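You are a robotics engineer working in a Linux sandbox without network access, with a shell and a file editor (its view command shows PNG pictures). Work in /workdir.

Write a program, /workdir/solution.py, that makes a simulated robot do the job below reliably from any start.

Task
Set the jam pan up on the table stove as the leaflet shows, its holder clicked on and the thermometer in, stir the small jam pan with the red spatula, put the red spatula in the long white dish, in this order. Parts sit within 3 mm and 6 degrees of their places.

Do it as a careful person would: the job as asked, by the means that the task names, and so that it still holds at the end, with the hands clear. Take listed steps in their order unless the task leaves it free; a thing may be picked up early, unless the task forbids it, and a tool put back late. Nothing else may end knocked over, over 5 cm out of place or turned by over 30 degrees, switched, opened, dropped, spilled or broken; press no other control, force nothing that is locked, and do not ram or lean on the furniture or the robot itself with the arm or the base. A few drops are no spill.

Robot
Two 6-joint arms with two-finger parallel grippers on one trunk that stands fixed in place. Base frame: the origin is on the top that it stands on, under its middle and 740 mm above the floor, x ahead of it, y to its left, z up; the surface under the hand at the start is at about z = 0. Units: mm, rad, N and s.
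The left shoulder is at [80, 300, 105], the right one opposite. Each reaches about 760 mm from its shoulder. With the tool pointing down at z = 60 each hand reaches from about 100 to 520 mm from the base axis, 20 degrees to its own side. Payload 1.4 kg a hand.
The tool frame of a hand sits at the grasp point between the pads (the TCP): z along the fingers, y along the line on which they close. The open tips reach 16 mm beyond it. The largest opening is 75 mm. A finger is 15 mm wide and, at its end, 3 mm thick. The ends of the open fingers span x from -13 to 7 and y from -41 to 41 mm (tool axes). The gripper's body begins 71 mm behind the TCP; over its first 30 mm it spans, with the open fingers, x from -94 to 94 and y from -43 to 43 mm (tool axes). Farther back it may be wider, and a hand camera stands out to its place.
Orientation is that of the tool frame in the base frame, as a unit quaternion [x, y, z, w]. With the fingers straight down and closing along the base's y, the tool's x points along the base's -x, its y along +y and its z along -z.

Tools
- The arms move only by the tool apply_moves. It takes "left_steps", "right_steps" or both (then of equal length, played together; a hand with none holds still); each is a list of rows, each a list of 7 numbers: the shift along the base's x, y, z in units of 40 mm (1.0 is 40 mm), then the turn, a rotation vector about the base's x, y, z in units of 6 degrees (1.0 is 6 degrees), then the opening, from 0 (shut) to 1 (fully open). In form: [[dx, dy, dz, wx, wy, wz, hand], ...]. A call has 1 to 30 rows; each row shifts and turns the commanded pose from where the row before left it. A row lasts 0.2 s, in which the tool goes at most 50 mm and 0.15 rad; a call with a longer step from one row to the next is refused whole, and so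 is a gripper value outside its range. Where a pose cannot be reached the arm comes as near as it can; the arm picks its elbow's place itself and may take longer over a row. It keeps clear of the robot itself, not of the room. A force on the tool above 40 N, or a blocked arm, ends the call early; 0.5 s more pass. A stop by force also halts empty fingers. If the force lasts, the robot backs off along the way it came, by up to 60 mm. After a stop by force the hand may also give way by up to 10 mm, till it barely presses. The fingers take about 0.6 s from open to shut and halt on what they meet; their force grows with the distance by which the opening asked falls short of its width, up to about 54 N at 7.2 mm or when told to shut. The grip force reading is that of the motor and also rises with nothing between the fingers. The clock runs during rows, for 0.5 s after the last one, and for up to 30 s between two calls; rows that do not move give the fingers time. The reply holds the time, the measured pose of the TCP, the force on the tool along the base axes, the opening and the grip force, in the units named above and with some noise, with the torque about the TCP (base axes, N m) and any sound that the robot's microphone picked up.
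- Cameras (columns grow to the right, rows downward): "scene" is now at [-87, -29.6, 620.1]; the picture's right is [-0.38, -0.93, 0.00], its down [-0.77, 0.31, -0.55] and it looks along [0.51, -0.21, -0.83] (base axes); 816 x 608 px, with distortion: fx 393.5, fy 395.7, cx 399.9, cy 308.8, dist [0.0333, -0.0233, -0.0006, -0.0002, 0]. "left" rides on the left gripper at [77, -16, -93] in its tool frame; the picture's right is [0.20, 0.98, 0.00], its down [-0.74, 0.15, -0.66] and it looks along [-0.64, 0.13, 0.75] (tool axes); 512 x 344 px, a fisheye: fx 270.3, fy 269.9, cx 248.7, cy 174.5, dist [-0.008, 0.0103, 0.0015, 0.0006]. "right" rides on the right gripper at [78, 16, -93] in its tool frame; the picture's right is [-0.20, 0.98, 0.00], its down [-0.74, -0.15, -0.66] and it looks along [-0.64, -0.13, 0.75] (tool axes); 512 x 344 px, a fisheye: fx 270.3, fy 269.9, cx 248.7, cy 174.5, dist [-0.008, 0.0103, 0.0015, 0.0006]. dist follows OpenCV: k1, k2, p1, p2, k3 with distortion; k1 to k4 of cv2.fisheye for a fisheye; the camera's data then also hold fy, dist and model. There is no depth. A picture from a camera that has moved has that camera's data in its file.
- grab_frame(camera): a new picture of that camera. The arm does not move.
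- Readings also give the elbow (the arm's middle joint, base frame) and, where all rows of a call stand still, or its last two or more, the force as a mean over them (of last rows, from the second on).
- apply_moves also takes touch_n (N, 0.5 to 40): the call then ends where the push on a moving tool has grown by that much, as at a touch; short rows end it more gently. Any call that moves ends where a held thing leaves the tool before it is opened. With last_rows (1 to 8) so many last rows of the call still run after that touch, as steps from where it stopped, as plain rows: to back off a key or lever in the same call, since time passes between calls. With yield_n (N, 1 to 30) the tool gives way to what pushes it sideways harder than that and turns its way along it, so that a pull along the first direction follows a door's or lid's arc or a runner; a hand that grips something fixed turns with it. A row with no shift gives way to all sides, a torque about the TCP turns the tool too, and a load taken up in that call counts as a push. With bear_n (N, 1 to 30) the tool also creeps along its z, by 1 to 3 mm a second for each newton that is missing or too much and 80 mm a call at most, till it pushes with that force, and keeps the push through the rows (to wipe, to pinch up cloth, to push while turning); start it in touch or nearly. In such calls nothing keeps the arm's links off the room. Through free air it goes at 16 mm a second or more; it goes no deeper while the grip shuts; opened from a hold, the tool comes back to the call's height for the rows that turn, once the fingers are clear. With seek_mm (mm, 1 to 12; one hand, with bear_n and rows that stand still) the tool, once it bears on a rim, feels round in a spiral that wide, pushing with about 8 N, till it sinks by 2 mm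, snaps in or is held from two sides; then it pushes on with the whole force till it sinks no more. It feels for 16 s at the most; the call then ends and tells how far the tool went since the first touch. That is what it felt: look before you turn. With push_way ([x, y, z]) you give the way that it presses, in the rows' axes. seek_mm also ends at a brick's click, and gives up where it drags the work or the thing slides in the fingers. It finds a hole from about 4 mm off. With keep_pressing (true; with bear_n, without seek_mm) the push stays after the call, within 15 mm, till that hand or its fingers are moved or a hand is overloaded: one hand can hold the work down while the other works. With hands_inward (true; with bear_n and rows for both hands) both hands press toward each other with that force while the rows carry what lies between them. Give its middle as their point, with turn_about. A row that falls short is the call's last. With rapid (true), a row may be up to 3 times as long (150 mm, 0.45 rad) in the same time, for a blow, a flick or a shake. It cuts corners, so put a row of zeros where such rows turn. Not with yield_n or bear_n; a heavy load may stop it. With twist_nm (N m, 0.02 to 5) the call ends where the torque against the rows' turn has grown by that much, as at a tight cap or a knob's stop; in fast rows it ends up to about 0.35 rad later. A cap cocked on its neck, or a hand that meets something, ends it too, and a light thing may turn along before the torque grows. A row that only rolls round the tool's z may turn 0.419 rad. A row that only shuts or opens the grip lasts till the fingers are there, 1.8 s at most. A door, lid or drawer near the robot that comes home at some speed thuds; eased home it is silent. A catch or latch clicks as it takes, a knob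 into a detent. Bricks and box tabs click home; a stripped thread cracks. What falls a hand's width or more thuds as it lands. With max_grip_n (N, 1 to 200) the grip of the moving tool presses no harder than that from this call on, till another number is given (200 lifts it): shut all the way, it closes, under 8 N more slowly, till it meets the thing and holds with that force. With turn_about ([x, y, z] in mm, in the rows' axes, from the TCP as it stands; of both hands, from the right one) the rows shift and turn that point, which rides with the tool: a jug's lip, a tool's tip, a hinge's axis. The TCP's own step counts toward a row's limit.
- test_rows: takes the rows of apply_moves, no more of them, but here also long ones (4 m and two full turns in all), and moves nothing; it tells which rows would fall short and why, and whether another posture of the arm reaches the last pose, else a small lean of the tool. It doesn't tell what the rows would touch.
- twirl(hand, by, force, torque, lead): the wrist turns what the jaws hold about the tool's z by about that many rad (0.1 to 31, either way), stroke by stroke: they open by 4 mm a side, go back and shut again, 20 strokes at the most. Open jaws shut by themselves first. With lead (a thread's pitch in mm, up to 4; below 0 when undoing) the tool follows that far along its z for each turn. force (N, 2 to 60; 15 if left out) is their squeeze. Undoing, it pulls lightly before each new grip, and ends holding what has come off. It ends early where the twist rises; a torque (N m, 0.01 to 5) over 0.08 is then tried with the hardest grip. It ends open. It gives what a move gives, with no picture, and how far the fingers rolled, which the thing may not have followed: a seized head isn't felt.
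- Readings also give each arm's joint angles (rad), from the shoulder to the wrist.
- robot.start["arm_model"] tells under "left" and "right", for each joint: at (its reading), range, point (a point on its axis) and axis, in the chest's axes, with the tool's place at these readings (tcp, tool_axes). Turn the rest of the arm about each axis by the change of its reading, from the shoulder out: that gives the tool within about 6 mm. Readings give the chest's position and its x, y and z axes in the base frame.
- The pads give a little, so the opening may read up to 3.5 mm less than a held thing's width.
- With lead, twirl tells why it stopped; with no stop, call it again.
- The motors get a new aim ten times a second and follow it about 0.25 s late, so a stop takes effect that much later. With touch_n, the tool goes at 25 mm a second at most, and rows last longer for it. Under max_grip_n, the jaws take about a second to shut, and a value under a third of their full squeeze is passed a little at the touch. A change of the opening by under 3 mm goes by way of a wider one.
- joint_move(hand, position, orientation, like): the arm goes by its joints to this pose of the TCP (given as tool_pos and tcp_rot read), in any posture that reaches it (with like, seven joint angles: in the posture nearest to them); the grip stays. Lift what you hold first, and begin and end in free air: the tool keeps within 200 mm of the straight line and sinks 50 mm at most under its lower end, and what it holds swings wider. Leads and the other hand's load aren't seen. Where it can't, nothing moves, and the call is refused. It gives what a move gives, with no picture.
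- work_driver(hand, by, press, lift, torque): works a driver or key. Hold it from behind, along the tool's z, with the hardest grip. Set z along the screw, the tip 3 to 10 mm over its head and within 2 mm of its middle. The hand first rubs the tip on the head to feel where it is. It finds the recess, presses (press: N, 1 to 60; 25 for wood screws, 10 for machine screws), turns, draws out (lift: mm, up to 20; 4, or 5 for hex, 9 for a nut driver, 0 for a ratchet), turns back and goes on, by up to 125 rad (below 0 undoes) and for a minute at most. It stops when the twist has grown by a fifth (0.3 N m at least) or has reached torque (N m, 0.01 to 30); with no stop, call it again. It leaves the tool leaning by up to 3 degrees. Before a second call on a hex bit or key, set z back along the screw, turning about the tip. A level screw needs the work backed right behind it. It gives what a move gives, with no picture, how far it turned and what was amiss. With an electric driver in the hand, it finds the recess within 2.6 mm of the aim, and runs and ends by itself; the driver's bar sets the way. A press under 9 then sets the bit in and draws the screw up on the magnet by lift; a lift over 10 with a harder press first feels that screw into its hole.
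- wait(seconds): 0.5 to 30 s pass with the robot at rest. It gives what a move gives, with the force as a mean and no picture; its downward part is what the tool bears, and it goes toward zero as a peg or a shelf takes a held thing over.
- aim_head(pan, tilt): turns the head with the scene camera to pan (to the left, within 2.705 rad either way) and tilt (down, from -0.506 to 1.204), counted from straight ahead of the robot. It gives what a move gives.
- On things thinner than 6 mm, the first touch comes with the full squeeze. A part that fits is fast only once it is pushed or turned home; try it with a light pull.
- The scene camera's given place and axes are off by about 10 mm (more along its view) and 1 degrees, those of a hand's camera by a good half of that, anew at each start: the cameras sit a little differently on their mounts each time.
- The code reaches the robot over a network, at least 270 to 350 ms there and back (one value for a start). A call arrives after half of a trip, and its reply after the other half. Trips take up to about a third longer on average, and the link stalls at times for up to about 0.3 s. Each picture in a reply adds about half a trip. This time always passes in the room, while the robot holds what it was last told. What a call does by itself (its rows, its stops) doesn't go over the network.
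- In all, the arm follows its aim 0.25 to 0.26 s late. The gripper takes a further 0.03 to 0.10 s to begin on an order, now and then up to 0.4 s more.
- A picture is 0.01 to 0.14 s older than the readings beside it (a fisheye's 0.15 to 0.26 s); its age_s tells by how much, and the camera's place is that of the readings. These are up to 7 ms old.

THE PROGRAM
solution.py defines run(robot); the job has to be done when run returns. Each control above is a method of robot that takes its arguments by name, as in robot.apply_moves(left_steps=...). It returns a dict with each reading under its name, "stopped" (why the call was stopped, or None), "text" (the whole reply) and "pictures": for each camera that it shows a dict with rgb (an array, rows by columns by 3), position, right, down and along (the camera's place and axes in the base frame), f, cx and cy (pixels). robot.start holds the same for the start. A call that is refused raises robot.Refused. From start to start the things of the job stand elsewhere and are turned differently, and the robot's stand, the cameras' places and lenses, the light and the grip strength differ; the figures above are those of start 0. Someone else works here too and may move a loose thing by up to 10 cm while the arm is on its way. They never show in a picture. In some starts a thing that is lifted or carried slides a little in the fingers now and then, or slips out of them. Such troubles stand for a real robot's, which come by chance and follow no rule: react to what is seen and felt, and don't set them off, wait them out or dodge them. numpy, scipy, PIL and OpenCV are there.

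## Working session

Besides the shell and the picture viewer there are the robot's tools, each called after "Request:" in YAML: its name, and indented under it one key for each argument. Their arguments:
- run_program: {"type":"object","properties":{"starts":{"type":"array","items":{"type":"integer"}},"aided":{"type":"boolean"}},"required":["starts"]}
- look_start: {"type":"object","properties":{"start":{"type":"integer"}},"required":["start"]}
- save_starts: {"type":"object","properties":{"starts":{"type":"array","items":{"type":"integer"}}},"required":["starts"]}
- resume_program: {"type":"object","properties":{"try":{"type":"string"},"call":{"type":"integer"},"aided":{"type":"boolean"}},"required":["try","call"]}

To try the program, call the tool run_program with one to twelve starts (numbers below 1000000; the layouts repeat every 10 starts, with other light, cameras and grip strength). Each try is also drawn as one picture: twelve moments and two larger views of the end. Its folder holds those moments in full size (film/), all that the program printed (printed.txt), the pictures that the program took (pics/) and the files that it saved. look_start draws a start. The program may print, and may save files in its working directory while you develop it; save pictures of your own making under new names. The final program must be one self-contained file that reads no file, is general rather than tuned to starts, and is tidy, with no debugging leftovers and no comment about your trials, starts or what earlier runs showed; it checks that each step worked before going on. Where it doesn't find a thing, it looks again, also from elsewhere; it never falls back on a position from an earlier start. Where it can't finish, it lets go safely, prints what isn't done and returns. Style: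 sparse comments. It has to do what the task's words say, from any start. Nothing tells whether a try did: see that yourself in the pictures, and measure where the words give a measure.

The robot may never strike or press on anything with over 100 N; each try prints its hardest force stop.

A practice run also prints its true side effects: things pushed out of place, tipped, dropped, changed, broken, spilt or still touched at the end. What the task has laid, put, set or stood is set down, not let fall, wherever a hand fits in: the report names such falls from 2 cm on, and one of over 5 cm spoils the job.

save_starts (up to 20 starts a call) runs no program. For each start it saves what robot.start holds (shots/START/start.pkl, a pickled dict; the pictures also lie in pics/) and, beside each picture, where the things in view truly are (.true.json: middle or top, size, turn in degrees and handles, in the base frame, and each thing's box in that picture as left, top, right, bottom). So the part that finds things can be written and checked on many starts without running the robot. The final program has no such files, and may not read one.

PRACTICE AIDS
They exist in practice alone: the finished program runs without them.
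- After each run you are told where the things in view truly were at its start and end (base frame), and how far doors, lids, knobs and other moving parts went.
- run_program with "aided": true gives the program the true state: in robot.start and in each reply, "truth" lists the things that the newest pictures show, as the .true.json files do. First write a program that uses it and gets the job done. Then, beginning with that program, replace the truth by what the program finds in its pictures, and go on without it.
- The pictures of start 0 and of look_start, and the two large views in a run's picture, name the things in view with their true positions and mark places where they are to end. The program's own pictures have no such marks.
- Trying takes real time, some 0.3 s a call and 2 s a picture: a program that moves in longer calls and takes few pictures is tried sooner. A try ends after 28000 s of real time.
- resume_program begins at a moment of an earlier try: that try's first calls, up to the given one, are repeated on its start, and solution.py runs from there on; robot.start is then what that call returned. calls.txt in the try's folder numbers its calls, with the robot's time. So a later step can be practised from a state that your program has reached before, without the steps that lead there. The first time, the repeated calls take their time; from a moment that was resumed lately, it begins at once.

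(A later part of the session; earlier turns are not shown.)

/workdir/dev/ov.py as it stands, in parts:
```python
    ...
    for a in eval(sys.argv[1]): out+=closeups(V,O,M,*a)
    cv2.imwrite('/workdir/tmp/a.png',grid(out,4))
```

Request:
run_program:
  starts: [170,171,172,173,174,175,176,177,178,179]

```text
start 170: the program ran to its end; ended at 672 s after 346 calls; force stops 0; side effects: none; picture: runs/032_start170/film.png
truly, at the start (base frame, mm): table stove middle [329.0, -255.0, 36.0], turned 99.0 degrees; brass burner crown middle [354.0, -507.0, 18.0], turned -18.0 degrees; small burner lid middle [449.0, -503.0, 20.0], turned -178.0 degrees; pan support middle [218.0, 33.0, 32.0], turned -51.0 degrees; small jam pan middle [471.0, 72.0, 48.0], turned -91.0 degrees; sugar thermometer middle [368.0, -687.0, 28.0], turned -88.0 degrees; thermometer holder middle [246.0, -511.0, 40.0], turned -88.0 degrees; red spatula middle [358.0, -602.0, 28.0], turned -88.0 degrees; stove dish top [595.0, -630.0, 4.0], turned -90.0 degrees; blue t-shirt middle [354.0, 310.0, 32.0], its own corners (two of the hem, then the upper outer ends) [[350.0, 389.0, 1.0], [358.0, 317.0, 1.0], [256.0, 261.0, 1.0], [431.0, 365.0, 1.0]], the middle of its top edge [332.0, 226.0, 5.0], 20% lying open; tool board middle [367.0, -587.0, 20.0], turned -88.0 degrees; green jar cloth middle [628.0, 315.0, 15.0], its own corners [[594.0, 358.0, 3.0], [609.0, 224.0, 35.0], [683.0, 219.0, 10.0], [699.0, 363.0, 1.0]], 39% lying open; pan board middle [379.0, 49.0, 5.0], turned -91.0 degrees; checked tea towel middle [330.0, -828.0, 26.0], its own corners [[342.0, -760.0, 1.0], [235.0, -794.0, 1.0], [270.0, -888.0, 1.0], [355.0, -780.0, 38.0]], 21% lying open
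truly, at the end (base frame, mm): table stove middle [329.0, -255.0, 36.0], turned 99.0 degrees; pan support middle [322.0, -255.0, 78.0], turned -171.0 degrees; small jam pan middle [319.0, -256.0, 130.0], turned 100.0 degrees; sugar thermometer middle [262.0, -266.0, 199.0], turned -80.0 degrees; thermometer holder middle [255.0, -266.0, 167.0], turned 100.0 degrees; red spatula middle [600.0, -624.0, 9.0], turned -180.0 degrees; stove dish top [595.0, -630.0, 4.0], turned -90.0 degrees; pan board middle [379.0, 49.0, 5.0], turned -91.0 degrees; blue t-shirt middle [354.0, 310.0, 32.0], its own corners (two of the hem, then the upper outer ends) [[350.0, 389.0, 1.0], [358.0, 317.0, 1.0], [256.0, 261.0, 1.0], [431.0, 365.0, 1.0]], the middle of its top edge [332.0, 226.0, 5.0], 20% lying open; tool board middle [367.0, -587.0, 20.0], turned -88.0 degrees; green jar cloth middle [628.0, 315.0, 15.0], its own corners [[594.0, 358.0, 3.0], [609.0, 224.0, 35.0], [683.0, 219.0, 10.0], [699.0, 363.0, 1.0]], 39% lying open; checked tea towel middle [330.0, -828.0, 26.0], its own corners [[342.0, -760.0, 1.0], [235.0, -794.0, 1.0], [270.0, -888.0, 1.0], [355.0, -780.0, 38.0]], 21% lying open
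Done: the stove is set up, the jam is stirred and the spatula lies in the dish.

start 171: the program ran to its end; ended at 681 s after 373 calls; force stops 0; side effects: none; picture: runs/032_start171/film.png
truly, at the start (base frame, mm): table stove middle [273.0, 44.0, 36.0], turned 166.0 degrees; brass burner crown middle [347.0, -210.0, 18.0], turned -17.0 degrees; small burner lid middle [442.0, -206.0, 20.0], turned -177.0 degrees; pan support middle [257.0, 362.0, 32.0], turned 128.0 degrees; small jam pan middle [481.0, 385.0, 48.0], turned -90.0 degrees; sugar thermometer middle [362.0, -390.0, 28.0], turned -87.0 degrees; thermometer holder middle [239.0, -215.0, 40.0], turned -87.0 degrees; red spatula middle [351.0, -305.0, 28.0], turned -87.0 degrees; stove dish top [595.0, -330.0, 4.0], turned -90.0 degrees; tool board middle [360.0, -290.0, 20.0], turned -87.0 degrees; pan board middle [390.0, 360.0, 5.0], turned -90.0 degrees; long white dish middle [595.0, -330.0, 8.0], turned -90.0 degrees; checked tea towel middle [330.0, -528.0, 26.0], its own corners [[342.0, -460.0, 1.0], [235.0, -494.0, 1.0], [270.0, -588.0, 1.0], [355.0, -480.0, 38.0]], 21% lying open; blue t-shirt middle [354.0, 610.0, 32.0], its own corners (two of the hem, then the upper outer ends) [[350.0, 689.0, 1.0], [358.0, 617.0, 1.0], [256.0, 561.0, 1.0], [431.0, 665.0, 1.0]], the middle of its top edge [332.0, 526.0, 5.0], 20% lying open; table stove leaflet middle [670.0, 45.0, 133.0], turned -90.0 degrees; green jar cloth middle [628.0, 615.0, 15.0], its own corners [[594.0, 658.0, 3.0], [609.0, 524.0, 35.0], [683.0, 519.0, 10.0], [699.0, 663.0, 1.0]], 39% lying open
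truly, at the end (base frame, mm): table stove middle [273.0, 44.0, 36.0], turned 166.0 degrees; brass burner crown middle [271.0, 38.0, 64.0], turned 164.0 degrees; pan support middle [272.0, 38.0, 78.0], turned 76.0 degrees; small jam pan middle [272.0, 35.0, 130.0], turned 167.0 degrees; sugar thermometer middle [259.0, -21.0, 199.0], turned -14.0 degrees; thermometer holder middle [257.0, -28.0, 167.0], turned 167.0 degrees; red spatula middle [595.0, -325.0, 9.0], turned 0.0 degrees; stove dish top [595.0, -330.0, 4.0], turned -90.0 degrees; tool board middle [360.0, -290.0, 20.0], turned -87.0 degrees; long white dish middle [595.0, -330.0, 8.0], turned -90.0 degrees; pan board middle [390.0, 360.0, 5.0], turned -90.0 degrees; table stove leaflet middle [670.0, 45.0, 133.0], turned -90.0 degrees; checked tea towel middle [330.0, -528.0, 26.0], its own corners [[342.0, -460.0, 1.0], [235.0, -494.0, 1.0], [270.0, -588.0, 1.0], [355.0, -480.0, 38.0]], 21% lying open; blue t-shirt middle [354.0, 610.0, 32.0], its own corners (two of the hem, then the upper outer ends) [[350.0, 689.0, 1.0], [358.0, 617.0, 1.0], [256.0, 561.0, 1.0], [431.0, 665.0, 1.0]], the middle of its top edge [332.0, 526.0, 5.0], 20% lying open
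Done: the stove is set up, the jam is stirred and the spatula lies in the dish.

start 172: the program ran to its end; ended at 740 s after 384 calls; force stops 0; side effects: none; picture: runs/032_start172/film.png
truly, at the start (base frame, mm): table stove middle [310.0, -268.0, 36.0], turned 170.0 degrees; brass burner crown middle [361.0, -506.0, 18.0], turned -19.0 degrees; small burner lid middle [456.0, -505.0, 20.0], turned -179.0 degrees; pan support middle [229.0, 80.0, 32.0], turned -77.0 degrees; small jam pan middle [455.0, 82.0, 48.0], turned -92.0 degrees; sugar thermometer middle [371.0, -686.0, 28.0], turned -89.0 degrees; thermometer holder middle [253.0, -508.0, 40.0], turned -89.0 degrees; red spatula middle [363.0, -601.0, 28.0], turned -89.0 degrees; stove dish top [595.0, -630.0, 4.0], turned -90.0 degrees; blue t-shirt middle [354.0, 310.0, 32.0], its own corners (two of the hem, then the upper outer ends) [[350.0, 389.0, 1.0], [358.0, 317.0, 1.0], [256.0, 261.0, 1.0], [431.0, 365.0, 1.0]], the middle of its top edge [332.0, 226.0, 5.0], 20% lying open; green jar cloth middle [628.0, 315.0, 15.0], its own corners [[594.0, 358.0, 3.0], [609.0, 224.0, 35.0], [683.0, 219.0, 10.0], [699.0, 363.0, 1.0]], 39% lying open; pan board middle [363.0, 59.0, 5.0], turned -92.0 degrees; table stove leaflet middle [670.0, -255.0, 133.0], turned -90.0 degrees; tool board middle [372.0, -586.0, 20.0], turned -89.0 degrees; long white dish middle [595.0, -630.0, 8.0], turned -90.0 degrees
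truly, at the end (base frame, mm): table stove middle [310.0, -268.0, 36.0], turned 170.0 degrees; pan support middle [310.0, -274.0, 78.0], turned -100.0 degrees; small jam pan middle [309.0, -276.0, 130.0], turned 170.0 degrees; sugar thermometer middle [297.0, -335.0, 199.0], turned -10.0 degrees; thermometer holder middle [297.0, -340.0, 167.0], turned 170.0 degrees; red spatula middle [597.0, -629.0, 9.0], turned 0.0 degrees; stove dish top [595.0, -630.0, 4.0], turned -90.0 degrees; pan board middle [363.0, 59.0, 5.0], turned -92.0 degrees; blue t-shirt middle [354.0, 310.0, 32.0], its own corners (two of the hem, then the upper outer ends) [[350.0, 389.0, 1.0], [358.0, 317.0, 1.0], [256.0, 261.0, 1.0], [431.0, 365.0, 1.0]], the middle of its top edge [332.0, 226.0, 5.0], 20% lying open; table stove leaflet middle [670.0, -255.0, 133.0], turned -90.0 degrees; green jar cloth middle [628.0, 315.0, 15.0], its own corners [[594.0, 358.0, 3.0], [609.0, 224.0, 35.0], [683.0, 219.0, 10.0], [699.0, 363.0, 1.0]], 39% lying open
Done: the stove is set up, the jam is stirred and the spatula lies in the dish.

start 173: the program ran to its end; ended at 504 s after 284 calls; force stops 0; side effects: none; picture: runs/032_start173/film.png
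truly, at the start (base frame, mm): table stove middle [254.0, 44.0, 36.0], turned 174.0 degrees; brass burner crown middle [355.0, -200.0, 18.0], turned -20.0 degrees; small burner lid middle [450.0, -201.0, 20.0], turned 180.0 degrees; pan support middle [300.0, 322.0, 32.0], turned -91.0 degrees; small jam pan middle [476.0, 386.0, 48.0], turned -91.0 degrees; sugar thermometer middle [362.0, -380.0, 28.0], turned -90.0 degrees; thermometer holder middle [247.0, -200.0, 40.0], turned -90.0 degrees; red spatula middle [354.0, -295.0, 28.0], turned -90.0 degrees; stove dish top [595.0, -330.0, 4.0], turned -90.0 degrees; tool board middle [364.0, -280.0, 20.0], turned -90.0 degrees; pan board middle [385.0, 363.0, 5.0], turned -91.0 degrees; long white dish middle [595.0, -330.0, 8.0], turned -90.0 degrees; checked tea towel middle [330.0, -528.0, 26.0], its own corners [[342.0, -460.0, 1.0], [235.0, -494.0, 1.0], [270.0, -588.0, 1.0], [355.0, -480.0, 38.0]], 21% lying open; blue t-shirt middle [354.0, 610.0, 32.0], its own corners (two of the hem, then the upper outer ends) [[350.0, 689.0, 1.0], [358.0, 617.0, 1.0], [256.0, 561.0, 1.0], [431.0, 665.0, 1.0]], the middle of its top edge [332.0, 526.0, 5.0], 20% lying open; table stove leaflet middle [670.0, 45.0, 133.0], turned -90.0 degrees; green jar cloth middle [628.0, 615.0, 15.0], its own corners [[594.0, 658.0, 3.0], [609.0, 524.0, 35.0], [683.0, 519.0, 10.0], [699.0, 663.0, 1.0]], 39% lying open
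truly, at the end (base frame, mm): table stove middle [254.0, 44.0, 36.0], turned 174.0 degrees; pan support middle [254.0, 40.0, 78.0], turned -96.0 degrees; small jam pan middle [254.0, 36.0, 130.0], turned 173.0 degrees; sugar thermometer middle [248.0, -21.0, 199.0], turned -8.0 degrees; thermometer holder middle [246.0, -28.0, 167.0], turned 174.0 degrees; red spatula middle [595.0, -331.0, 9.0], turned 0.0 degrees; stove dish top [595.0, -330.0, 4.0], turned -90.0 degrees; tool board middle [364.0, -280.0, 20.0], turned -90.0 degrees; pan board middle [385.0, 363.0, 5.0], turned -91.0 degrees; long white dish middle [595.0, -330.0, 8.0], turned -90.0 degrees; table stove leaflet middle [670.0, 45.0, 133.0], turned -90.0 degrees; checked tea towel middle [330.0, -528.0, 26.0], its own corners [[342.0, -460.0, 1.0], [235.0, -494.0, 1.0], [270.0, -588.0, 1.0], [355.0, -480.0, 38.0]], 21% lying open
Done: the stove is set up, the jam is stirred and the spatula lies in the dish.

start 174: the program ran to its end; ended at 593 s after 310 calls; force stops 0; side effects: none; picture: runs/032_start174/film.png
truly, at the start (base frame, mm): table stove middle [383.0, -242.0, 36.0], turned -75.0 degrees; brass burner crown middle [363.0, -504.0, 18.0], turned -19.0 degrees; small burner lid middle [458.0, -503.0, 20.0], turned -179.0 degrees; pan support middle [253.0, 75.0, 32.0], turned 9.0 degrees; small jam pan middle [481.0, 85.0, 48.0], turned -90.0 degrees; sugar thermometer middle [372.0, -684.0, 28.0], turned -89.0 degrees; thermometer holder middle [255.0, -505.0, 40.0], turned -89.0 degrees; red spatula middle [364.0, -599.0, 28.0], turned -89.0 degrees; stove dish top [595.0, -630.0, 4.0], turned -90.0 degrees; blue t-shirt middle [353.0, 310.0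, 32.0], its own corners (two of the hem, then the upper outer ends) [[350.0, 389.0, 1.0], [358.0, 317.0, 1.0], [256.0, 261.0, 1.0], [431.0, 365.0, 1.0]], the middle of its top edge [332.0, 226.0, 5.0], 20% lying open; tool board middle [374.0, -584.0, 20.0], turned -89.0 degrees; green jar cloth middle [628.0, 315.0, 15.0], its own corners [[594.0, 358.0, 3.0], [609.0, 224.0, 35.0], [683.0, 219.0, 10.0], [699.0, 363.0, 1.0]], 39% lying open; pan board middle [390.0, 60.0, 5.0], turned -90.0 degrees; checked tea towel middle [330.0, -828.0, 26.0], its own corners [[342.0, -760.0, 1.0], [235.0, -794.0, 1.0], [270.0, -888.0, 1.0], [355.0, -780.0, 38.0]], 21% lying open
truly, at the end (base frame, mm): table stove middle [383.0, -242.0, 36.0], turned -75.0 degrees; pan support middle [389.0, -240.0, 78.0], turned -75.0 degrees; small jam pan middle [392.0, -240.0, 130.0], turned -74.0 degrees; sugar thermometer middle [449.0, -226.0, 199.0], turned -75.0 degrees; thermometer holder middle [454.0, -223.0, 167.0], turned -74.0 degrees; red spatula middle [596.0, -627.0, 9.0], turned -1.0 degrees; stove dish top [595.0, -630.0, 4.0], turned -90.0 degrees; pan board middle [390.0, 60.0, 5.0], turned -90.0 degrees; blue t-shirt middle [354.0, 310.0, 32.0], its own corners (two of the hem, then the upper outer ends) [[350.0, 389.0, 1.0], [358.0, 317.0, 1.0], [256.0, 261.0, 1.0], [431.0, 365.0, 1.0]], the middle of its top edge [332.0, 226.0, 5.0], 20% lying open; tool board middle [374.0, -584.0, 20.0], turned -89.0 degrees; green jar cloth middle [628.0, 315.0, 15.0], its own corners [[594.0, 358.0, 3.0], [609.0, 224.0, 35.0], [683.0, 219.0, 10.0], [699.0, 363.0, 1.0]], 39% lying open; checked tea towel middle [330.0, -828.0, 26.0], its own corners [[342.0, -760.0, 1.0], [235.0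, -794.0, 1.0], [270.0, -888.0, 1.0], [355.0, -780.0, 38.0]], 21% lying open
Done: the stove is set up, the jam is stirred and the spatula lies in the dish.

start 175: the program ran to its end; ended at 728 s after 383 calls; force stops 0; side effects: none; picture: runs/032_start175/film.png
truly, at the start (base frame, mm): table stove middle [274.0, 56.0, 36.0], turned 92.0 degrees; brass burner crown middle [346.0, -202.0, 18.0], turned -18.0 degrees; small burner lid middle [441.0, -198.0, 20.0], turned -178.0 degrees; pan support middle [301.0, 314.0, 32.0], turned -92.0 degrees; small jam pan middle [478.0, 377.0, 48.0], turned -92.0 degrees; sugar thermometer middle [360.0, -381.0, 28.0], turned -88.0 degrees; thermometer holder middle [238.0, -206.0, 40.0], turned -88.0 degrees; red spatula middle [349.0, -297.0, 28.0], turned -88.0 degrees; stove dish top [595.0, -330.0, 4.0], turned -90.0 degrees; tool board middle [359.0, -281.0, 20.0], turned -88.0 degrees; pan board middle [386.0, 354.0, 5.0], turned -92.0 degrees; long white dish middle [595.0, -330.0, 8.0], turned -90.0 degrees; checked tea towel middle [330.0, -528.0, 26.0], its own corners [[342.0, -460.0, 1.0], [235.0, -494.0, 1.0], [270.0, -588.0, 1.0], [355.0, -480.0, 38.0]], 21% lying open; blue t-shirt middle [354.0, 610.0, 32.0], its own corners (two of the hem, then the upper outer ends) [[350.0, 689.0, 1.0], [358.0, 617.0, 1.0], [256.0, 561.0, 1.0], [431.0, 665.0, 1.0]], the middle of its top edge [332.0, 526.0, 5.0], 20% lying open; table stove leaflet middle [670.0, 45.0, 133.0], turned -90.0 degrees; green jar cloth middle [628.0, 615.0, 15.0], its own corners [[594.0, 658.0, 3.0], [609.0, 524.0, 35.0], [683.0, 519.0, 10.0], [699.0, 663.0, 1.0]], 39% lying open
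truly, at the end (base frame, mm): table stove middle [274.0, 56.0, 36.0], turned 92.0 degrees; pan support middle [269.0, 56.0, 78.0], turned -88.0 degrees; small jam pan middle [266.0, 56.0, 130.0], turned 92.0 degrees; sugar thermometer middle [208.0, 53.0, 199.0], turned -89.0 degrees; thermometer holder middle [201.0, 53.0, 167.0], turned 91.0 degrees; red spatula middle [596.0, -329.0, 9.0], turned 1.0 degrees; stove dish top [595.0, -330.0, 4.0], turned -90.0 degrees; pan board middle [386.0, 354.0, 5.0], turned -92.0 degrees; tool board middle [359.0, -281.0, 20.0], turned -88.0 degrees; blue t-shirt middle [354.0, 610.0, 32.0], its own corners (two of the hem, then the upper outer ends) [[350.0, 689.0, 1.0], [358.0, 617.0, 1.0], [256.0, 561.0, 1.0], [431.0, 665.0, 1.0]], the middle of its top edge [332.0, 526.0, 5.0], 20% lying open; gift board middle [455.0, 230.0, 765.0], turned 0.0 degrees
Done: the stove is set up, the jam is stirred and the spatula lies in the dish.

start 176: the program ran to its end; ended at 654 s after 333 calls; force stops 0; side effects: none; picture: runs/032_start176/film.png
truly, at the start (base frame, mm): table stove middle [385.0, -279.0, 36.0], turned -81.0 degrees; brass burner crown middle [357.0, -496.0, 18.0], turned -22.0 degrees; small burner lid middle [452.0, -499.0, 20.0], turned 178.0 degrees; pan support middle [249.0, 91.0, 32.0], turned 14.0 degrees; small jam pan middle [481.0, 85.0, 48.0], turned -90.0 degrees; sugar thermometer middle [358.0, -676.0, 28.0], turned -92.0 degrees; thermometer holder middle [249.0, -493.0, 40.0], turned -92.0 degrees; red spatula middle [354.0, -591.0, 28.0], turned -92.0 degrees; stove dish top [595.0, -630.0, 4.0], turned -90.0 degrees; blue t-shirt middle [353.0, 310.0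, 32.0], its own corners (two of the hem, then the upper outer ends) [[350.0, 389.0, 1.0], [358.0, 317.0, 1.0], [256.0, 261.0, 1.0], [431.0, 365.0, 1.0]], the middle of its top edge [332.0, 226.0, 5.0], 20% lying open; tool board middle [364.0, -576.0, 20.0], turned -92.0 degrees; green jar cloth middle [628.0, 315.0, 15.0], its own corners [[594.0, 358.0, 3.0], [609.0, 224.0, 35.0], [683.0, 219.0, 10.0], [699.0, 363.0, 1.0]], 39% lying open; pan board middle [390.0, 60.0, 5.0], turned -90.0 degrees; checked tea towel middle [330.0, -828.0, 26.0], its own corners [[342.0, -760.0, 1.0], [235.0, -794.0, 1.0], [270.0, -888.0, 1.0], [355.0, -780.0, 38.0]], 21% lying open
truly, at the end (base frame, mm): table stove middle [385.0, -279.0, 36.0], turned -81.0 degrees; pan support middle [391.0, -277.0, 78.0], turned -81.0 degrees; small jam pan middle [394.0, -278.0, 130.0], turned -81.0 degrees; sugar thermometer middle [452.0, -269.0, 199.0], turned -82.0 degrees; thermometer holder middle [458.0, -268.0, 167.0], turned -81.0 degrees; red spatula middle [595.0, -630.0, 9.0], turned -2.0 degrees; stove dish top [595.0, -630.0, 4.0], turned -90.0 degrees; pan board middle [390.0, 60.0, 5.0], turned -90.0 degrees; blue t-shirt middle [354.0, 310.0, 32.0], its own corners (two of the hem, then the upper outer ends) [[350.0, 389.0, 1.0], [358.0, 317.0, 1.0], [256.0, 261.0, 1.0], [431.0, 365.0, 1.0]], the middle of its top edge [332.0, 226.0, 5.0], 20% lying open
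Done: the stove is set up, the jam is stirred and the spatula lies in the dish.

start 177: the program ran to its end; ended at 580 s after 327 calls; force stops 0; side effects: none; picture: runs/032_start177/film.png
truly, at the start (base frame, mm): table stove middle [408.0, -271.0, 36.0], turned 99.0 degrees; brass burner crown middle [350.0, -506.0, 18.0], turned -25.0 degrees; small burner lid middle [445.0, -515.0, 20.0], turned 175.0 degrees; pan support middle [219.0, 59.0, 32.0], turned -104.0 degrees; small jam pan middle [489.0, 52.0, 48.0], turned 176.0 degrees; sugar thermometer middle [341.0, -686.0, 28.0], turned -95.0 degrees; thermometer holder middle [243.0, -496.0, 40.0], turned -95.0 degrees; red spatula middle [342.0, -601.0, 28.0], turned -95.0 degrees; stove dish top [595.0, -630.0, 4.0], turned -90.0 degrees; blue t-shirt middle [354.0, 310.0, 32.0], its own corners (two of the hem, then the upper outer ends) [[350.0, 389.0, 1.0], [358.0, 317.0, 1.0], [256.0, 261.0, 1.0], [431.0, 365.0, 1.0]], the middle of its top edge [332.0, 226.0, 5.0], 20% lying open; tool board middle [353.0, -587.0, 20.0], turned -95.0 degrees; green jar cloth middle [628.0, 315.0, 15.0], its own corners [[594.0, 358.0, 3.0], [609.0, 224.0, 35.0], [683.0, 219.0, 10.0], [699.0, 363.0, 1.0]], 39% lying open; pan board middle [368.0, 58.0, 5.0], turned -92.0 degrees; checked tea towel middle [330.0, -828.0, 26.0], its own corners [[342.0, -760.0, 1.0], [235.0, -794.0, 1.0], [270.0, -888.0, 1.0], [355.0, -780.0, 38.0]], 21% lying open
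truly, at the end (base frame, mm): table stove middle [408.0, -271.0, 36.0], turned 99.0 degrees; brass burner crown middle [401.0, -272.0, 64.0], turned 99.0 degrees; pan support middle [402.0, -272.0, 78.0], turned -172.0 degrees; small jam pan middle [399.0, -274.0, 130.0], turned 100.0 degrees; sugar thermometer middle [386.0, -644.0, 15.0], turned -109.0 degrees; thermometer holder middle [335.0, -285.0, 167.0], turned 100.0 degrees; red spatula middle [344.0, -576.0, 23.0], turned -73.0 degrees; stove dish top [595.0, -630.0, 4.0], turned -90.0 degrees; tool board middle [350.0, -585.0, 20.0], turned -96.0 degrees; checked tea towel middle [330.0, -828.0, 26.0], its own corners [[342.0, -760.0, 1.0], [235.0, -794.0, 1.0], [270.0, -888.0, 1.0], [355.0, -780.0, 38.0]], 21% lying open; long white dish middle [595.0, -630.0, 8.0], turned -90.0 degrees; blue t-shirt middle [354.0, 310.0, 32.0], its own corners (two of the hem, then the upper outer ends) [[350.0, 389.0, 1.0], [358.0, 317.0, 1.0], [256.0, 261.0, 1.0], [431.0, 365.0, 1.0]], the middle of its top edge [332.0, 226.0, 5.0], 20% lying open; pan board middle [368.0, 57.0, 5.0], turned -92.0 degrees; green jar cloth middle [628.0, 315.0, 15.0], its own corners [[594.0, 358.0, 3.0], [609.0, 224.0, 35.0], [683.0, 219.0, 10.0], [699.0, 363.0, 1.0]], 39% lying open
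Stopped because the right hand does not get to its aim. Not done: seat the thermometer, check the pan under the thermometer, stir the jam, put the spatula in the dish, check the end state, take the hands away.

start 178: the program ran to its end; ended at 919 s after 473 calls; force stops 0; side effects: none; picture: runs/032_start178/film.png
truly, at the start (base frame, mm): table stove middle [305.0, -264.0, 36.0], turned 15.0 degrees; brass burner crown middle [365.0, -495.0, 18.0], turned -20.0 degrees; small burner lid middle [460.0, -495.0, 20.0], turned 180.0 degrees; pan support middle [244.0, 44.0, 32.0], turned -110.0 degrees; small jam pan middle [454.0, 80.0, 48.0], turned -91.0 degrees; sugar thermometer middle [373.0, -675.0, 28.0], turned -90.0 degrees; thermometer holder middle [257.0, -495.0, 40.0], turned -90.0 degrees; red spatula middle [365.0, -590.0, 28.0], turned -90.0 degrees; stove dish top [595.0, -630.0, 4.0], turned -90.0 degrees; blue t-shirt middle [354.0, 310.0, 32.0], its own corners (two of the hem, then the upper outer ends) [[350.0, 389.0, 1.0], [358.0, 317.0, 1.0], [256.0, 261.0, 1.0], [431.0, 365.0, 1.0]], the middle of its top edge [332.0, 226.0, 5.0], 20% lying open; tool board middle [375.0, -575.0, 20.0], turned -90.0 degrees; green jar cloth middle [628.0, 315.0, 15.0], its own corners [[594.0, 358.0, 3.0], [609.0, 224.0, 35.0], [683.0, 219.0, 10.0], [699.0, 363.0, 1.0]], 39% lying open; pan board middle [363.0, 57.0, 5.0], turned -91.0 degrees; checked tea towel middle [330.0, -828.0, 26.0], its own corners [[342.0, -760.0, 1.0], [235.0, -794.0, 1.0], [270.0, -888.0, 1.0], [355.0, -780.0, 38.0]], 21% lying open
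truly, at the end (base frame, mm): table stove middle [305.0, -264.0, 36.0], turned 15.0 degrees; pan support middle [303.0, -258.0, 78.0], turned -165.0 degrees; small jam pan middle [302.0, -254.0, 130.0], turned 15.0 degrees; sugar thermometer middle [288.0, -197.0, 199.0], turned -164.0 degrees; thermometer holder middle [285.0, -191.0, 167.0], turned 15.0 degrees; red spatula middle [597.0, -631.0, 9.0], turned -2.0 degrees; stove dish top [595.0, -630.0, 4.0], turned -90.0 degrees; blue t-shirt middle [354.0, 310.0, 32.0], its own corners (two of the hem, then the upper outer ends) [[350.0, 389.0, 1.0], [358.0, 317.0, 1.0], [256.0, 261.0, 1.0], [431.0, 365.0, 1.0]], the middle of its top edge [332.0, 226.0, 5.0], 20% lying open; pan board middle [363.0, 57.0, 5.0], turned -91.0 degrees; green jar cloth middle [628.0, 315.0, 15.0], its own corners [[594.0, 358.0, 3.0], [609.0, 224.0, 35.0], [683.0, 219.0, 10.0], [699.0, 363.0, 1.0]], 39% lying open
Done: the stove is set up, the jam is stirred and the spatula lies in the dish.

start 179: the program ran to its end; ended at 857 s after 449 calls; force stops 0; side effects: none; picture: runs/032_start179/film.png
truly, at the start (base frame, mm): table stove middle [376.0, -256.0, 36.0], turned -97.0 degrees; brass burner crown middle [365.0, -495.0, 18.0], turned -20.0 degrees; small burner lid middle [460.0, -495.0, 20.0], turned 180.0 degrees; pan support middle [241.0, 77.0, 32.0], turned -157.0 degrees; small jam pan middle [468.0, 75.0, 48.0], turned -91.0 degrees; sugar thermometer middle [373.0, -675.0, 28.0], turned -90.0 degrees; thermometer holder middle [257.0, -495.0, 40.0], turned -90.0 degrees; red spatula middle [365.0, -590.0, 28.0], turned -90.0 degrees; stove dish top [595.0, -630.0, 4.0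], turned -90.0 degrees; blue t-shirt middle [353.0, 310.0, 32.0], its own corners (two of the hem, then the upper outer ends) [[350.0, 389.0, 1.0], [358.0, 317.0, 1.0], [256.0, 261.0, 1.0], [431.0, 365.0, 1.0]], the middle of its top edge [332.0, 226.0, 5.0], 20% lying open; green jar cloth middle [628.0, 315.0, 15.0], its own corners [[594.0, 358.0, 3.0], [609.0, 224.0, 35.0], [683.0, 219.0, 10.0], [699.0, 363.0, 1.0]], 39% lying open; pan board middle [376.0, 51.0, 5.0], turned -91.0 degrees; table stove leaflet middle [670.0, -227.0, 133.0], turned -89.0 degrees; tool board middle [375.0, -575.0, 20.0], turned -90.0 degrees; long white dish middle [595.0, -630.0, 8.0], turned -90.0 degrees
truly, at the end (base frame, mm): table stove middle [305.0, -253.0, 36.0], turned -95.0 degrees; pan support middle [313.0, -253.0, 78.0], turned 175.0 degrees; small jam pan middle [316.0, -255.0, 130.0], turned -95.0 degrees; sugar thermometer middle [374.0, -258.0, 199.0], turned -94.0 degrees; thermometer holder middle [380.0, -260.0, 167.0], turned -96.0 degrees; red spatula middle [596.0, -630.0, 9.0], turned 0.0 degrees; pan board middle [376.0, 51.0, 5.0], turned -91.0 degrees; blue t-shirt middle [354.0, 310.0, 32.0], its own corners (two of the hem, then the upper outer ends) [[350.0, 389.0, 1.0], [358.0, 317.0, 1.0], [256.0, 261.0, 1.0], [431.0, 365.0, 1.0]], the middle of its top edge [332.0, 226.0, 5.0], 20% lying open; green jar cloth middle [628.0, 315.0, 15.0], its own corners [[594.0, 358.0, 3.0], [609.0, 224.0, 35.0], [683.0, 219.0, 10.0], [699.0, 363.0, 1.0]], 39% lying open; strawberry jam middle [372.0, -198.0, 808.0], turned -20.0 degrees
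Done: the stove is set up, the jam is stirred and the spatula lies in the dish.
```

View /workdir/runs/032_start177/film.png

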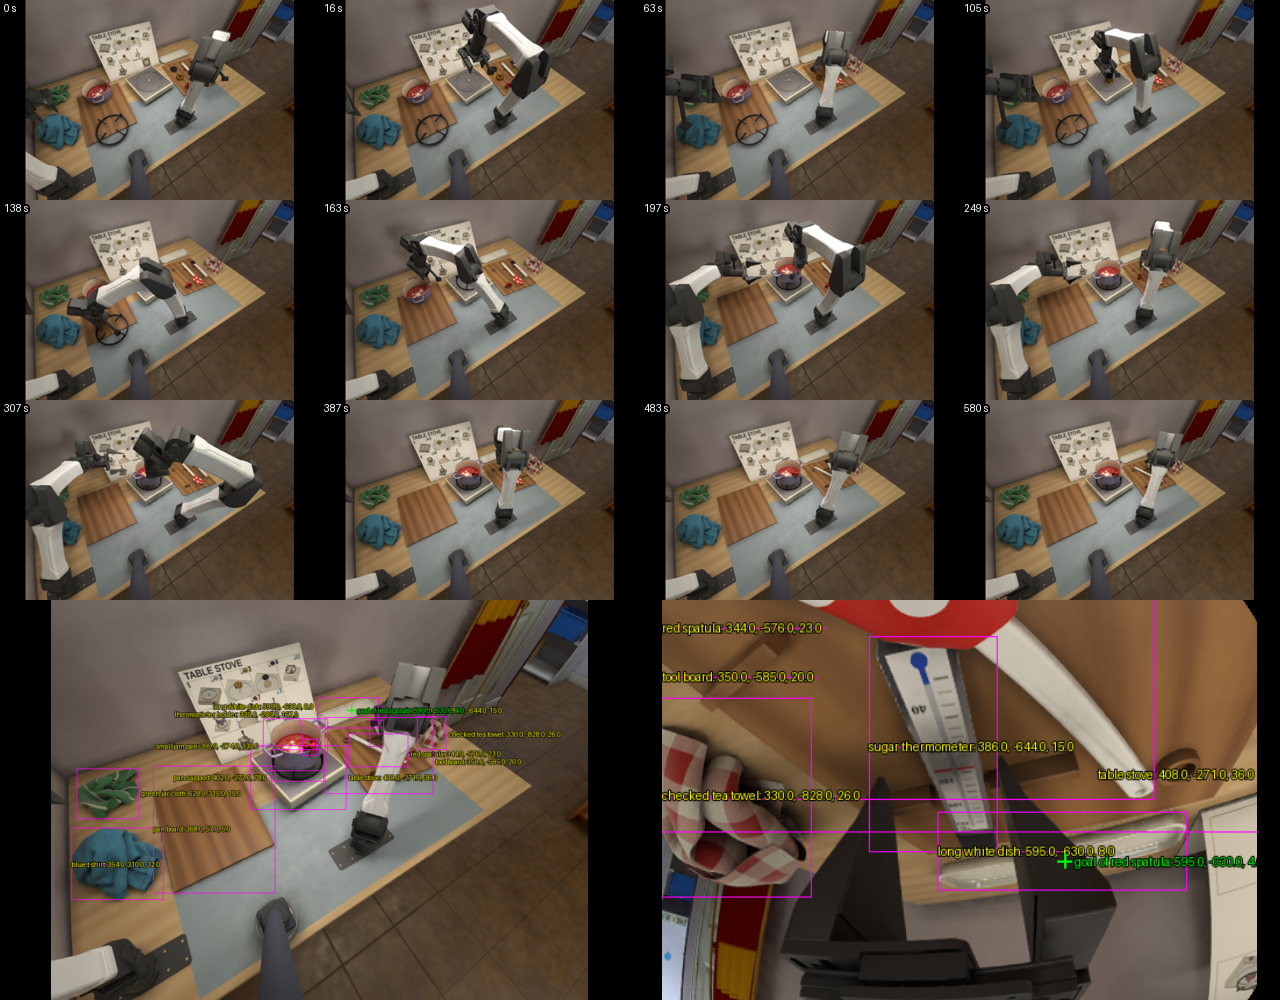

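```bash
cd /workdir/runs; ls 032_start177; head -3 032_start177/calls.txt | cut -c1-300; for d in 032_*; do echo $d $(grep -ciE "slip" $d/calls.txt) $(grep -ciE "stopped" $d/calls.txt); done; cat ../dev/en.py
```

```text
calls.txt
film
film.png
pics
printed.txt
solution.py
1 1.5 s apply_moves
2 3.1 s apply_moves
3 6.0 s apply_moves
032_start170 0 0
032_start171 0 0
032_start172 0 0
032_start173 0 0
032_start174 0 0
032_start175 0 0
032_start176 0 0
032_start177 0 0
032_start178 0 0
032_start179 0 0
from lib import *
for d in sorted(d for p in sys.argv[1:] for d in glob.glob('/workdir/runs/'+p+'*')):
    if not os.path.exists(d+'/state_lay.pkl') or not os.path.exists(d+'/log.pkl'): continue
    run=os.path.basename(d);W,sh,o=replay(run,-1);t={t['name']:t for t in o['truth']};R=W['stove'][:3,:3]
    def tr(n): return ((np.array(t[TRUE[n][0]]['centre'])-t['table stove']['centre'])@R+TRUE['stove'][1]-np.array(TRUE[n][1]))[:2].round(1) if t else ''
    print(re.sub(' +',' ',' '.join(map(str,[run[-3:],*[x for n in ('support','pan') for x in (n,W.local[n][:2,3].round(1),tr(n))],'th',sixd(inv(SEATS['thermometer'].poses[int(W.local['thermometer'][0,0]<0)])@W.local['thermometer']).round(1),t and t['sugar thermometer']['tilt'],t and t['thermometer holder']['tilt']]))))
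```

```bash
cd /workdir/runs/032_start177; ls pics | grep png | sed -n '95,200p' | tr '\n' ' '; echo; sed -n '185,260p' calls.txt | tr '\n' ';'; ls film; cat /workdir/dev/z.py /workdir/dev/y.py /workdir/dev/s.sh /workdir/dev/w.sh
```

```text
239_scene.png 240_left.png 241_right.png 244_right.png 249_right.png 254_right.png 259_right.png 262_right.png 267_right.png 272_right.png 275_right.png 281_right.png 284_right.png 289_right.png 296_right.png 299_right.png 304_right.png 308_right.png 310_right.png 316_right.png 321_right.png 326_right.png 331_right.png 337_right.png 340_right.png 345_right.png 350_right.png 355_right.png 358_right.png 
185 329.8 s grab_frame;186 331.6 s apply_moves;187 333.6 s apply_moves;188 335.9 s apply_moves;189 336.2 s grab_frame;190 339.2 s apply_moves;191 341.2 s apply_moves;192 341.5 s grab_frame;193 345.5 s apply_moves;194 348.0 s apply_moves;195 349.7 s apply_moves;196 352.1 s apply_moves;197 354.1 s apply_moves;198 356.9 s apply_moves;199 358.8 s apply_moves;200 359.1 s grab_frame;201 359.6 s grab_frame;202 360.1 s grab_frame;203 367.2 s apply_moves;204 369.9 s apply_moves;205 370.2 s grab_frame;206 370.7 s grab_frame;207 371.1 s grab_frame;208 383.7 s apply_moves;209 387.1 s apply_moves;210 387.4 s grab_frame;211 387.9 s grab_frame;212 388.3 s grab_frame;213 408.0 s apply_moves;214 408.3 s grab_frame;215 410.4 s apply_moves;216 411.6 s apply_moves;217 412.8 s apply_moves;218 414.1 s apply_moves;219 414.4 s grab_frame;220 415.8 s apply_moves;221 417.0 s apply_moves;222 418.2 s apply_moves;223 419.5 s apply_moves;224 419.8 s grab_frame;225 421.2 s apply_moves;226 422.4 s apply_moves;227 423.7 s apply_moves;228 424.9 s apply_moves;229 425.2 s grab_frame;230 426.7 s apply_moves;231 428.7 s apply_moves;232 429.0 s grab_frame;233 430.9 s apply_moves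;234 432.3 s apply_moves;235 439.7 s apply_moves;236 440.0 s grab_frame;237 442.1 s apply_moves;238 443.2 s apply_moves;239 444.7 s apply_moves;240 446.1 s apply_moves;241 446.4 s grab_frame;242 447.8 s apply_moves;243 449.9 s apply_moves;244 450.2 s grab_frame;245 452.2 s apply_moves;246 453.6 s apply_moves;247 455.2 s apply_moves;248 461.9 s apply_moves;249 462.2 s grab_frame;250 464.0 s apply_moves;251 465.4 s apply_moves;252 465.8 s grab_frame;253 467.8 s apply_moves;254 469.0 s apply_moves;255 470.3 s apply_moves;256 471.5 s apply_moves;257 471.8 s grab_frame;258 473.2 s apply_moves;259 474.5 s apply_moves;260 475.7 s apply_moves;00_0s.png
01_16s.png
02_63s.png
03_105s.png
04_138s.png
05_163s.png
06_197s.png
07_249s.png
08_307s.png
09_387s.png
10_483s.png
11_580s.png
"""z.py run name scale i i i : raw close-ups round a thing (i suffixed with o: overlay)"""
from lib import *
run,n,k=sys.argv[1:4];ims=[]
for a in sys.argv[4:]:
    r,a=a.split('/') if '/' in a else (run,a)
    W,sh,o=replay(r,int(a.rstrip('o')));T=W.relative(sh.camera,n)[0]
    ims.append(label(closeup(sh,T,W.tracer(sh,n)(T) if 'o' in a else None,MESH[n].middle,MESH[n].radius*float(k),300),a))
while len(ims)%5 and len(ims)>5: ims.append(0*ims[0])
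show(np.vstack([np.hstack(ims[i:i+5]) for i in range(0,len(ims),5)]))
"""y.py run/i ... : whole pictures with the prior belief drawn"""
from lib import *
ims=[]
for a in sys.argv[1:]:
    if '/' in a: run,a=a.split('/')
    W,sh,o=replay(run,int(a));im=overlay(W,sh,1,(o.get('names') or list(W.things()))[:2]+W.riders('left')+W.riders('right'))
    if sh.fisheye: im=np.ascontiguousarray(im[::-1,::-1])
    else: im=np.ascontiguousarray(im[40:384,150:662])
    ims.append(label(im,run[-2:]+'/'+a))
while len(ims)%3 and len(ims)>3: ims.append(0*ims[0])
show(np.vstack([np.hstack(ims[i:i+3]) for i in range(0,len(ims),3)]))
#!/bin/bash
# s.sh run-prefix : condensed logs
for d in /workdir/runs/$1*; do echo "== $(basename $d)"; grep -E "${2:-SEATED|TROUBLE|FOUND|TEXT|Error|Stopped|Done|END|line [0-9]}" $d/printed.txt | grep -v "heard: snap\|None hardest" | sed "s/.*out of reach.*/out of reach/; s/(right hand): the held thing.*/SLIP/; s/(left hand): the held thing.*/SLIP/; s/ Not done.*//" | sed 's/  */ /g; s/\[ /[/g; s/\.\([] ]\)/\1/g; s/\.0\([],]\)/\1/g; s/np.int64//; s/SEATED //; s/^\([0-9]*\) [0-9]* /\1 /' | uniq | cut -c1-170; done
#!/bin/bash
awk -v a=$2 -v b=$3 '$1>=a && $1<=b' /workdir/runs/$1/printed.txt | grep -E "${4:-.}" | sed 's/  */ /g; s/\[ /[/g; s/\.\([] ]\)/\1/g; s/ stove.*//; s/np.int64//; s/^\([0-9]*\) [0-9]* /\1 /; s/ op 75.0//' | cut -c1-${5:-130}
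```

```bash
cd /workdir/dev; cat > pv.py <<'E'
"""pv.py run from to [step]: the program's own pictures"""
import sys,glob,cv2,numpy as np,os
run,a,b=sys.argv[1],int(sys.argv[2]),int(sys.argv[3]);cam=sys.argv[4] if len(sys.argv)>4 else ''
fs=[f for f in sorted(glob.glob(f'/workdir/runs/{run}/pics/*{cam}.png')) if a<=int(os.path.basename(f).split('_')[0])<=b]
ims=[]
for f in fs[:12]:
    im=cv2.imread(f)
    im=np.ascontiguousarray(im[::-1,::-1] if im.shape[1]==512 else im[40:384,150:662])
    cv2.putText(im,os.path.basename(f)[:-4],(5,20),0,.6,(0,255,255),2);ims.append(im)
while len(ims)%3: ims.append(0*ims[0])
cv2.imwrite('/workdir/tmp/a.png',np.vstack([np.hstack(ims[i:i+3]) for i in range(0,len(ims),3)]));print(len(fs))
E
ls ../runs/032_start177/pics | grep png | sed -n '75,96p' | tr '\n' ' '; python pv.py 032_start177 208 249 right
```

```text
188_left.png 189_right.png 191_left.png 192_right.png 199_left.png 200_right.png 203_right.png 205_right.png 207_left.png 208_scene.png 210_right.png 212_right.png 217_right.png 220_right.png 229_scene.png 230_left.png 231_right.png 234_scene.png 235_left.png 236_right.png 239_scene.png 240_left.png 9
```

View /workdir/tmp/a.png

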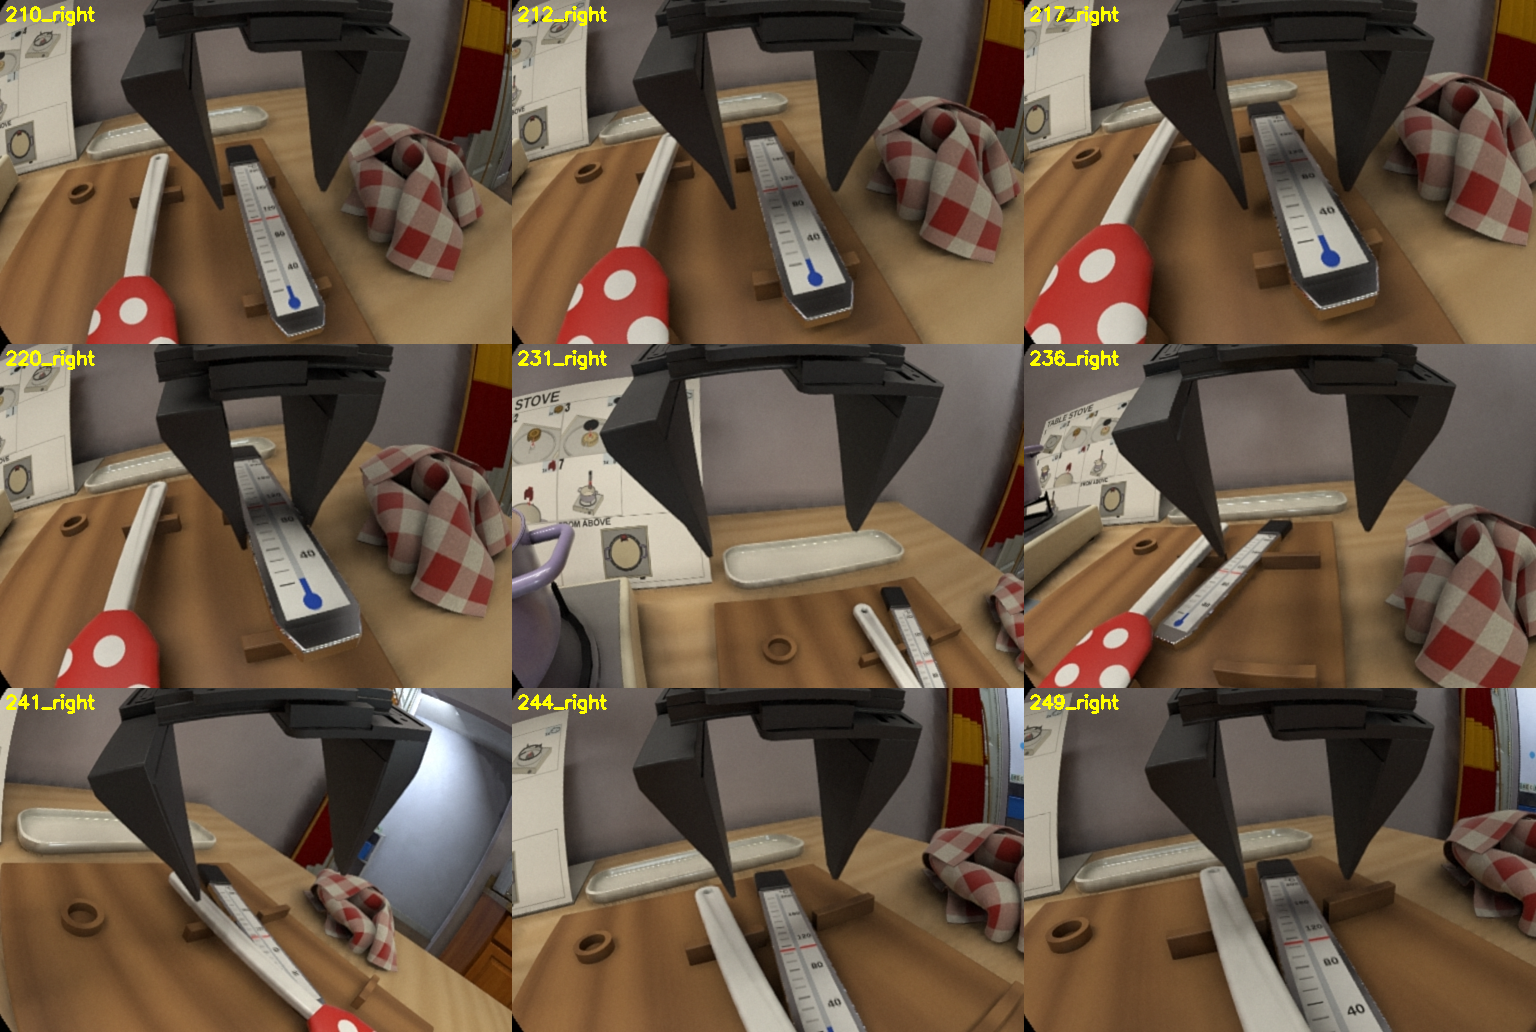

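```bash
cd /workdir/dev; python pv.py 032_start177 254 321 right
```

```text
16
```

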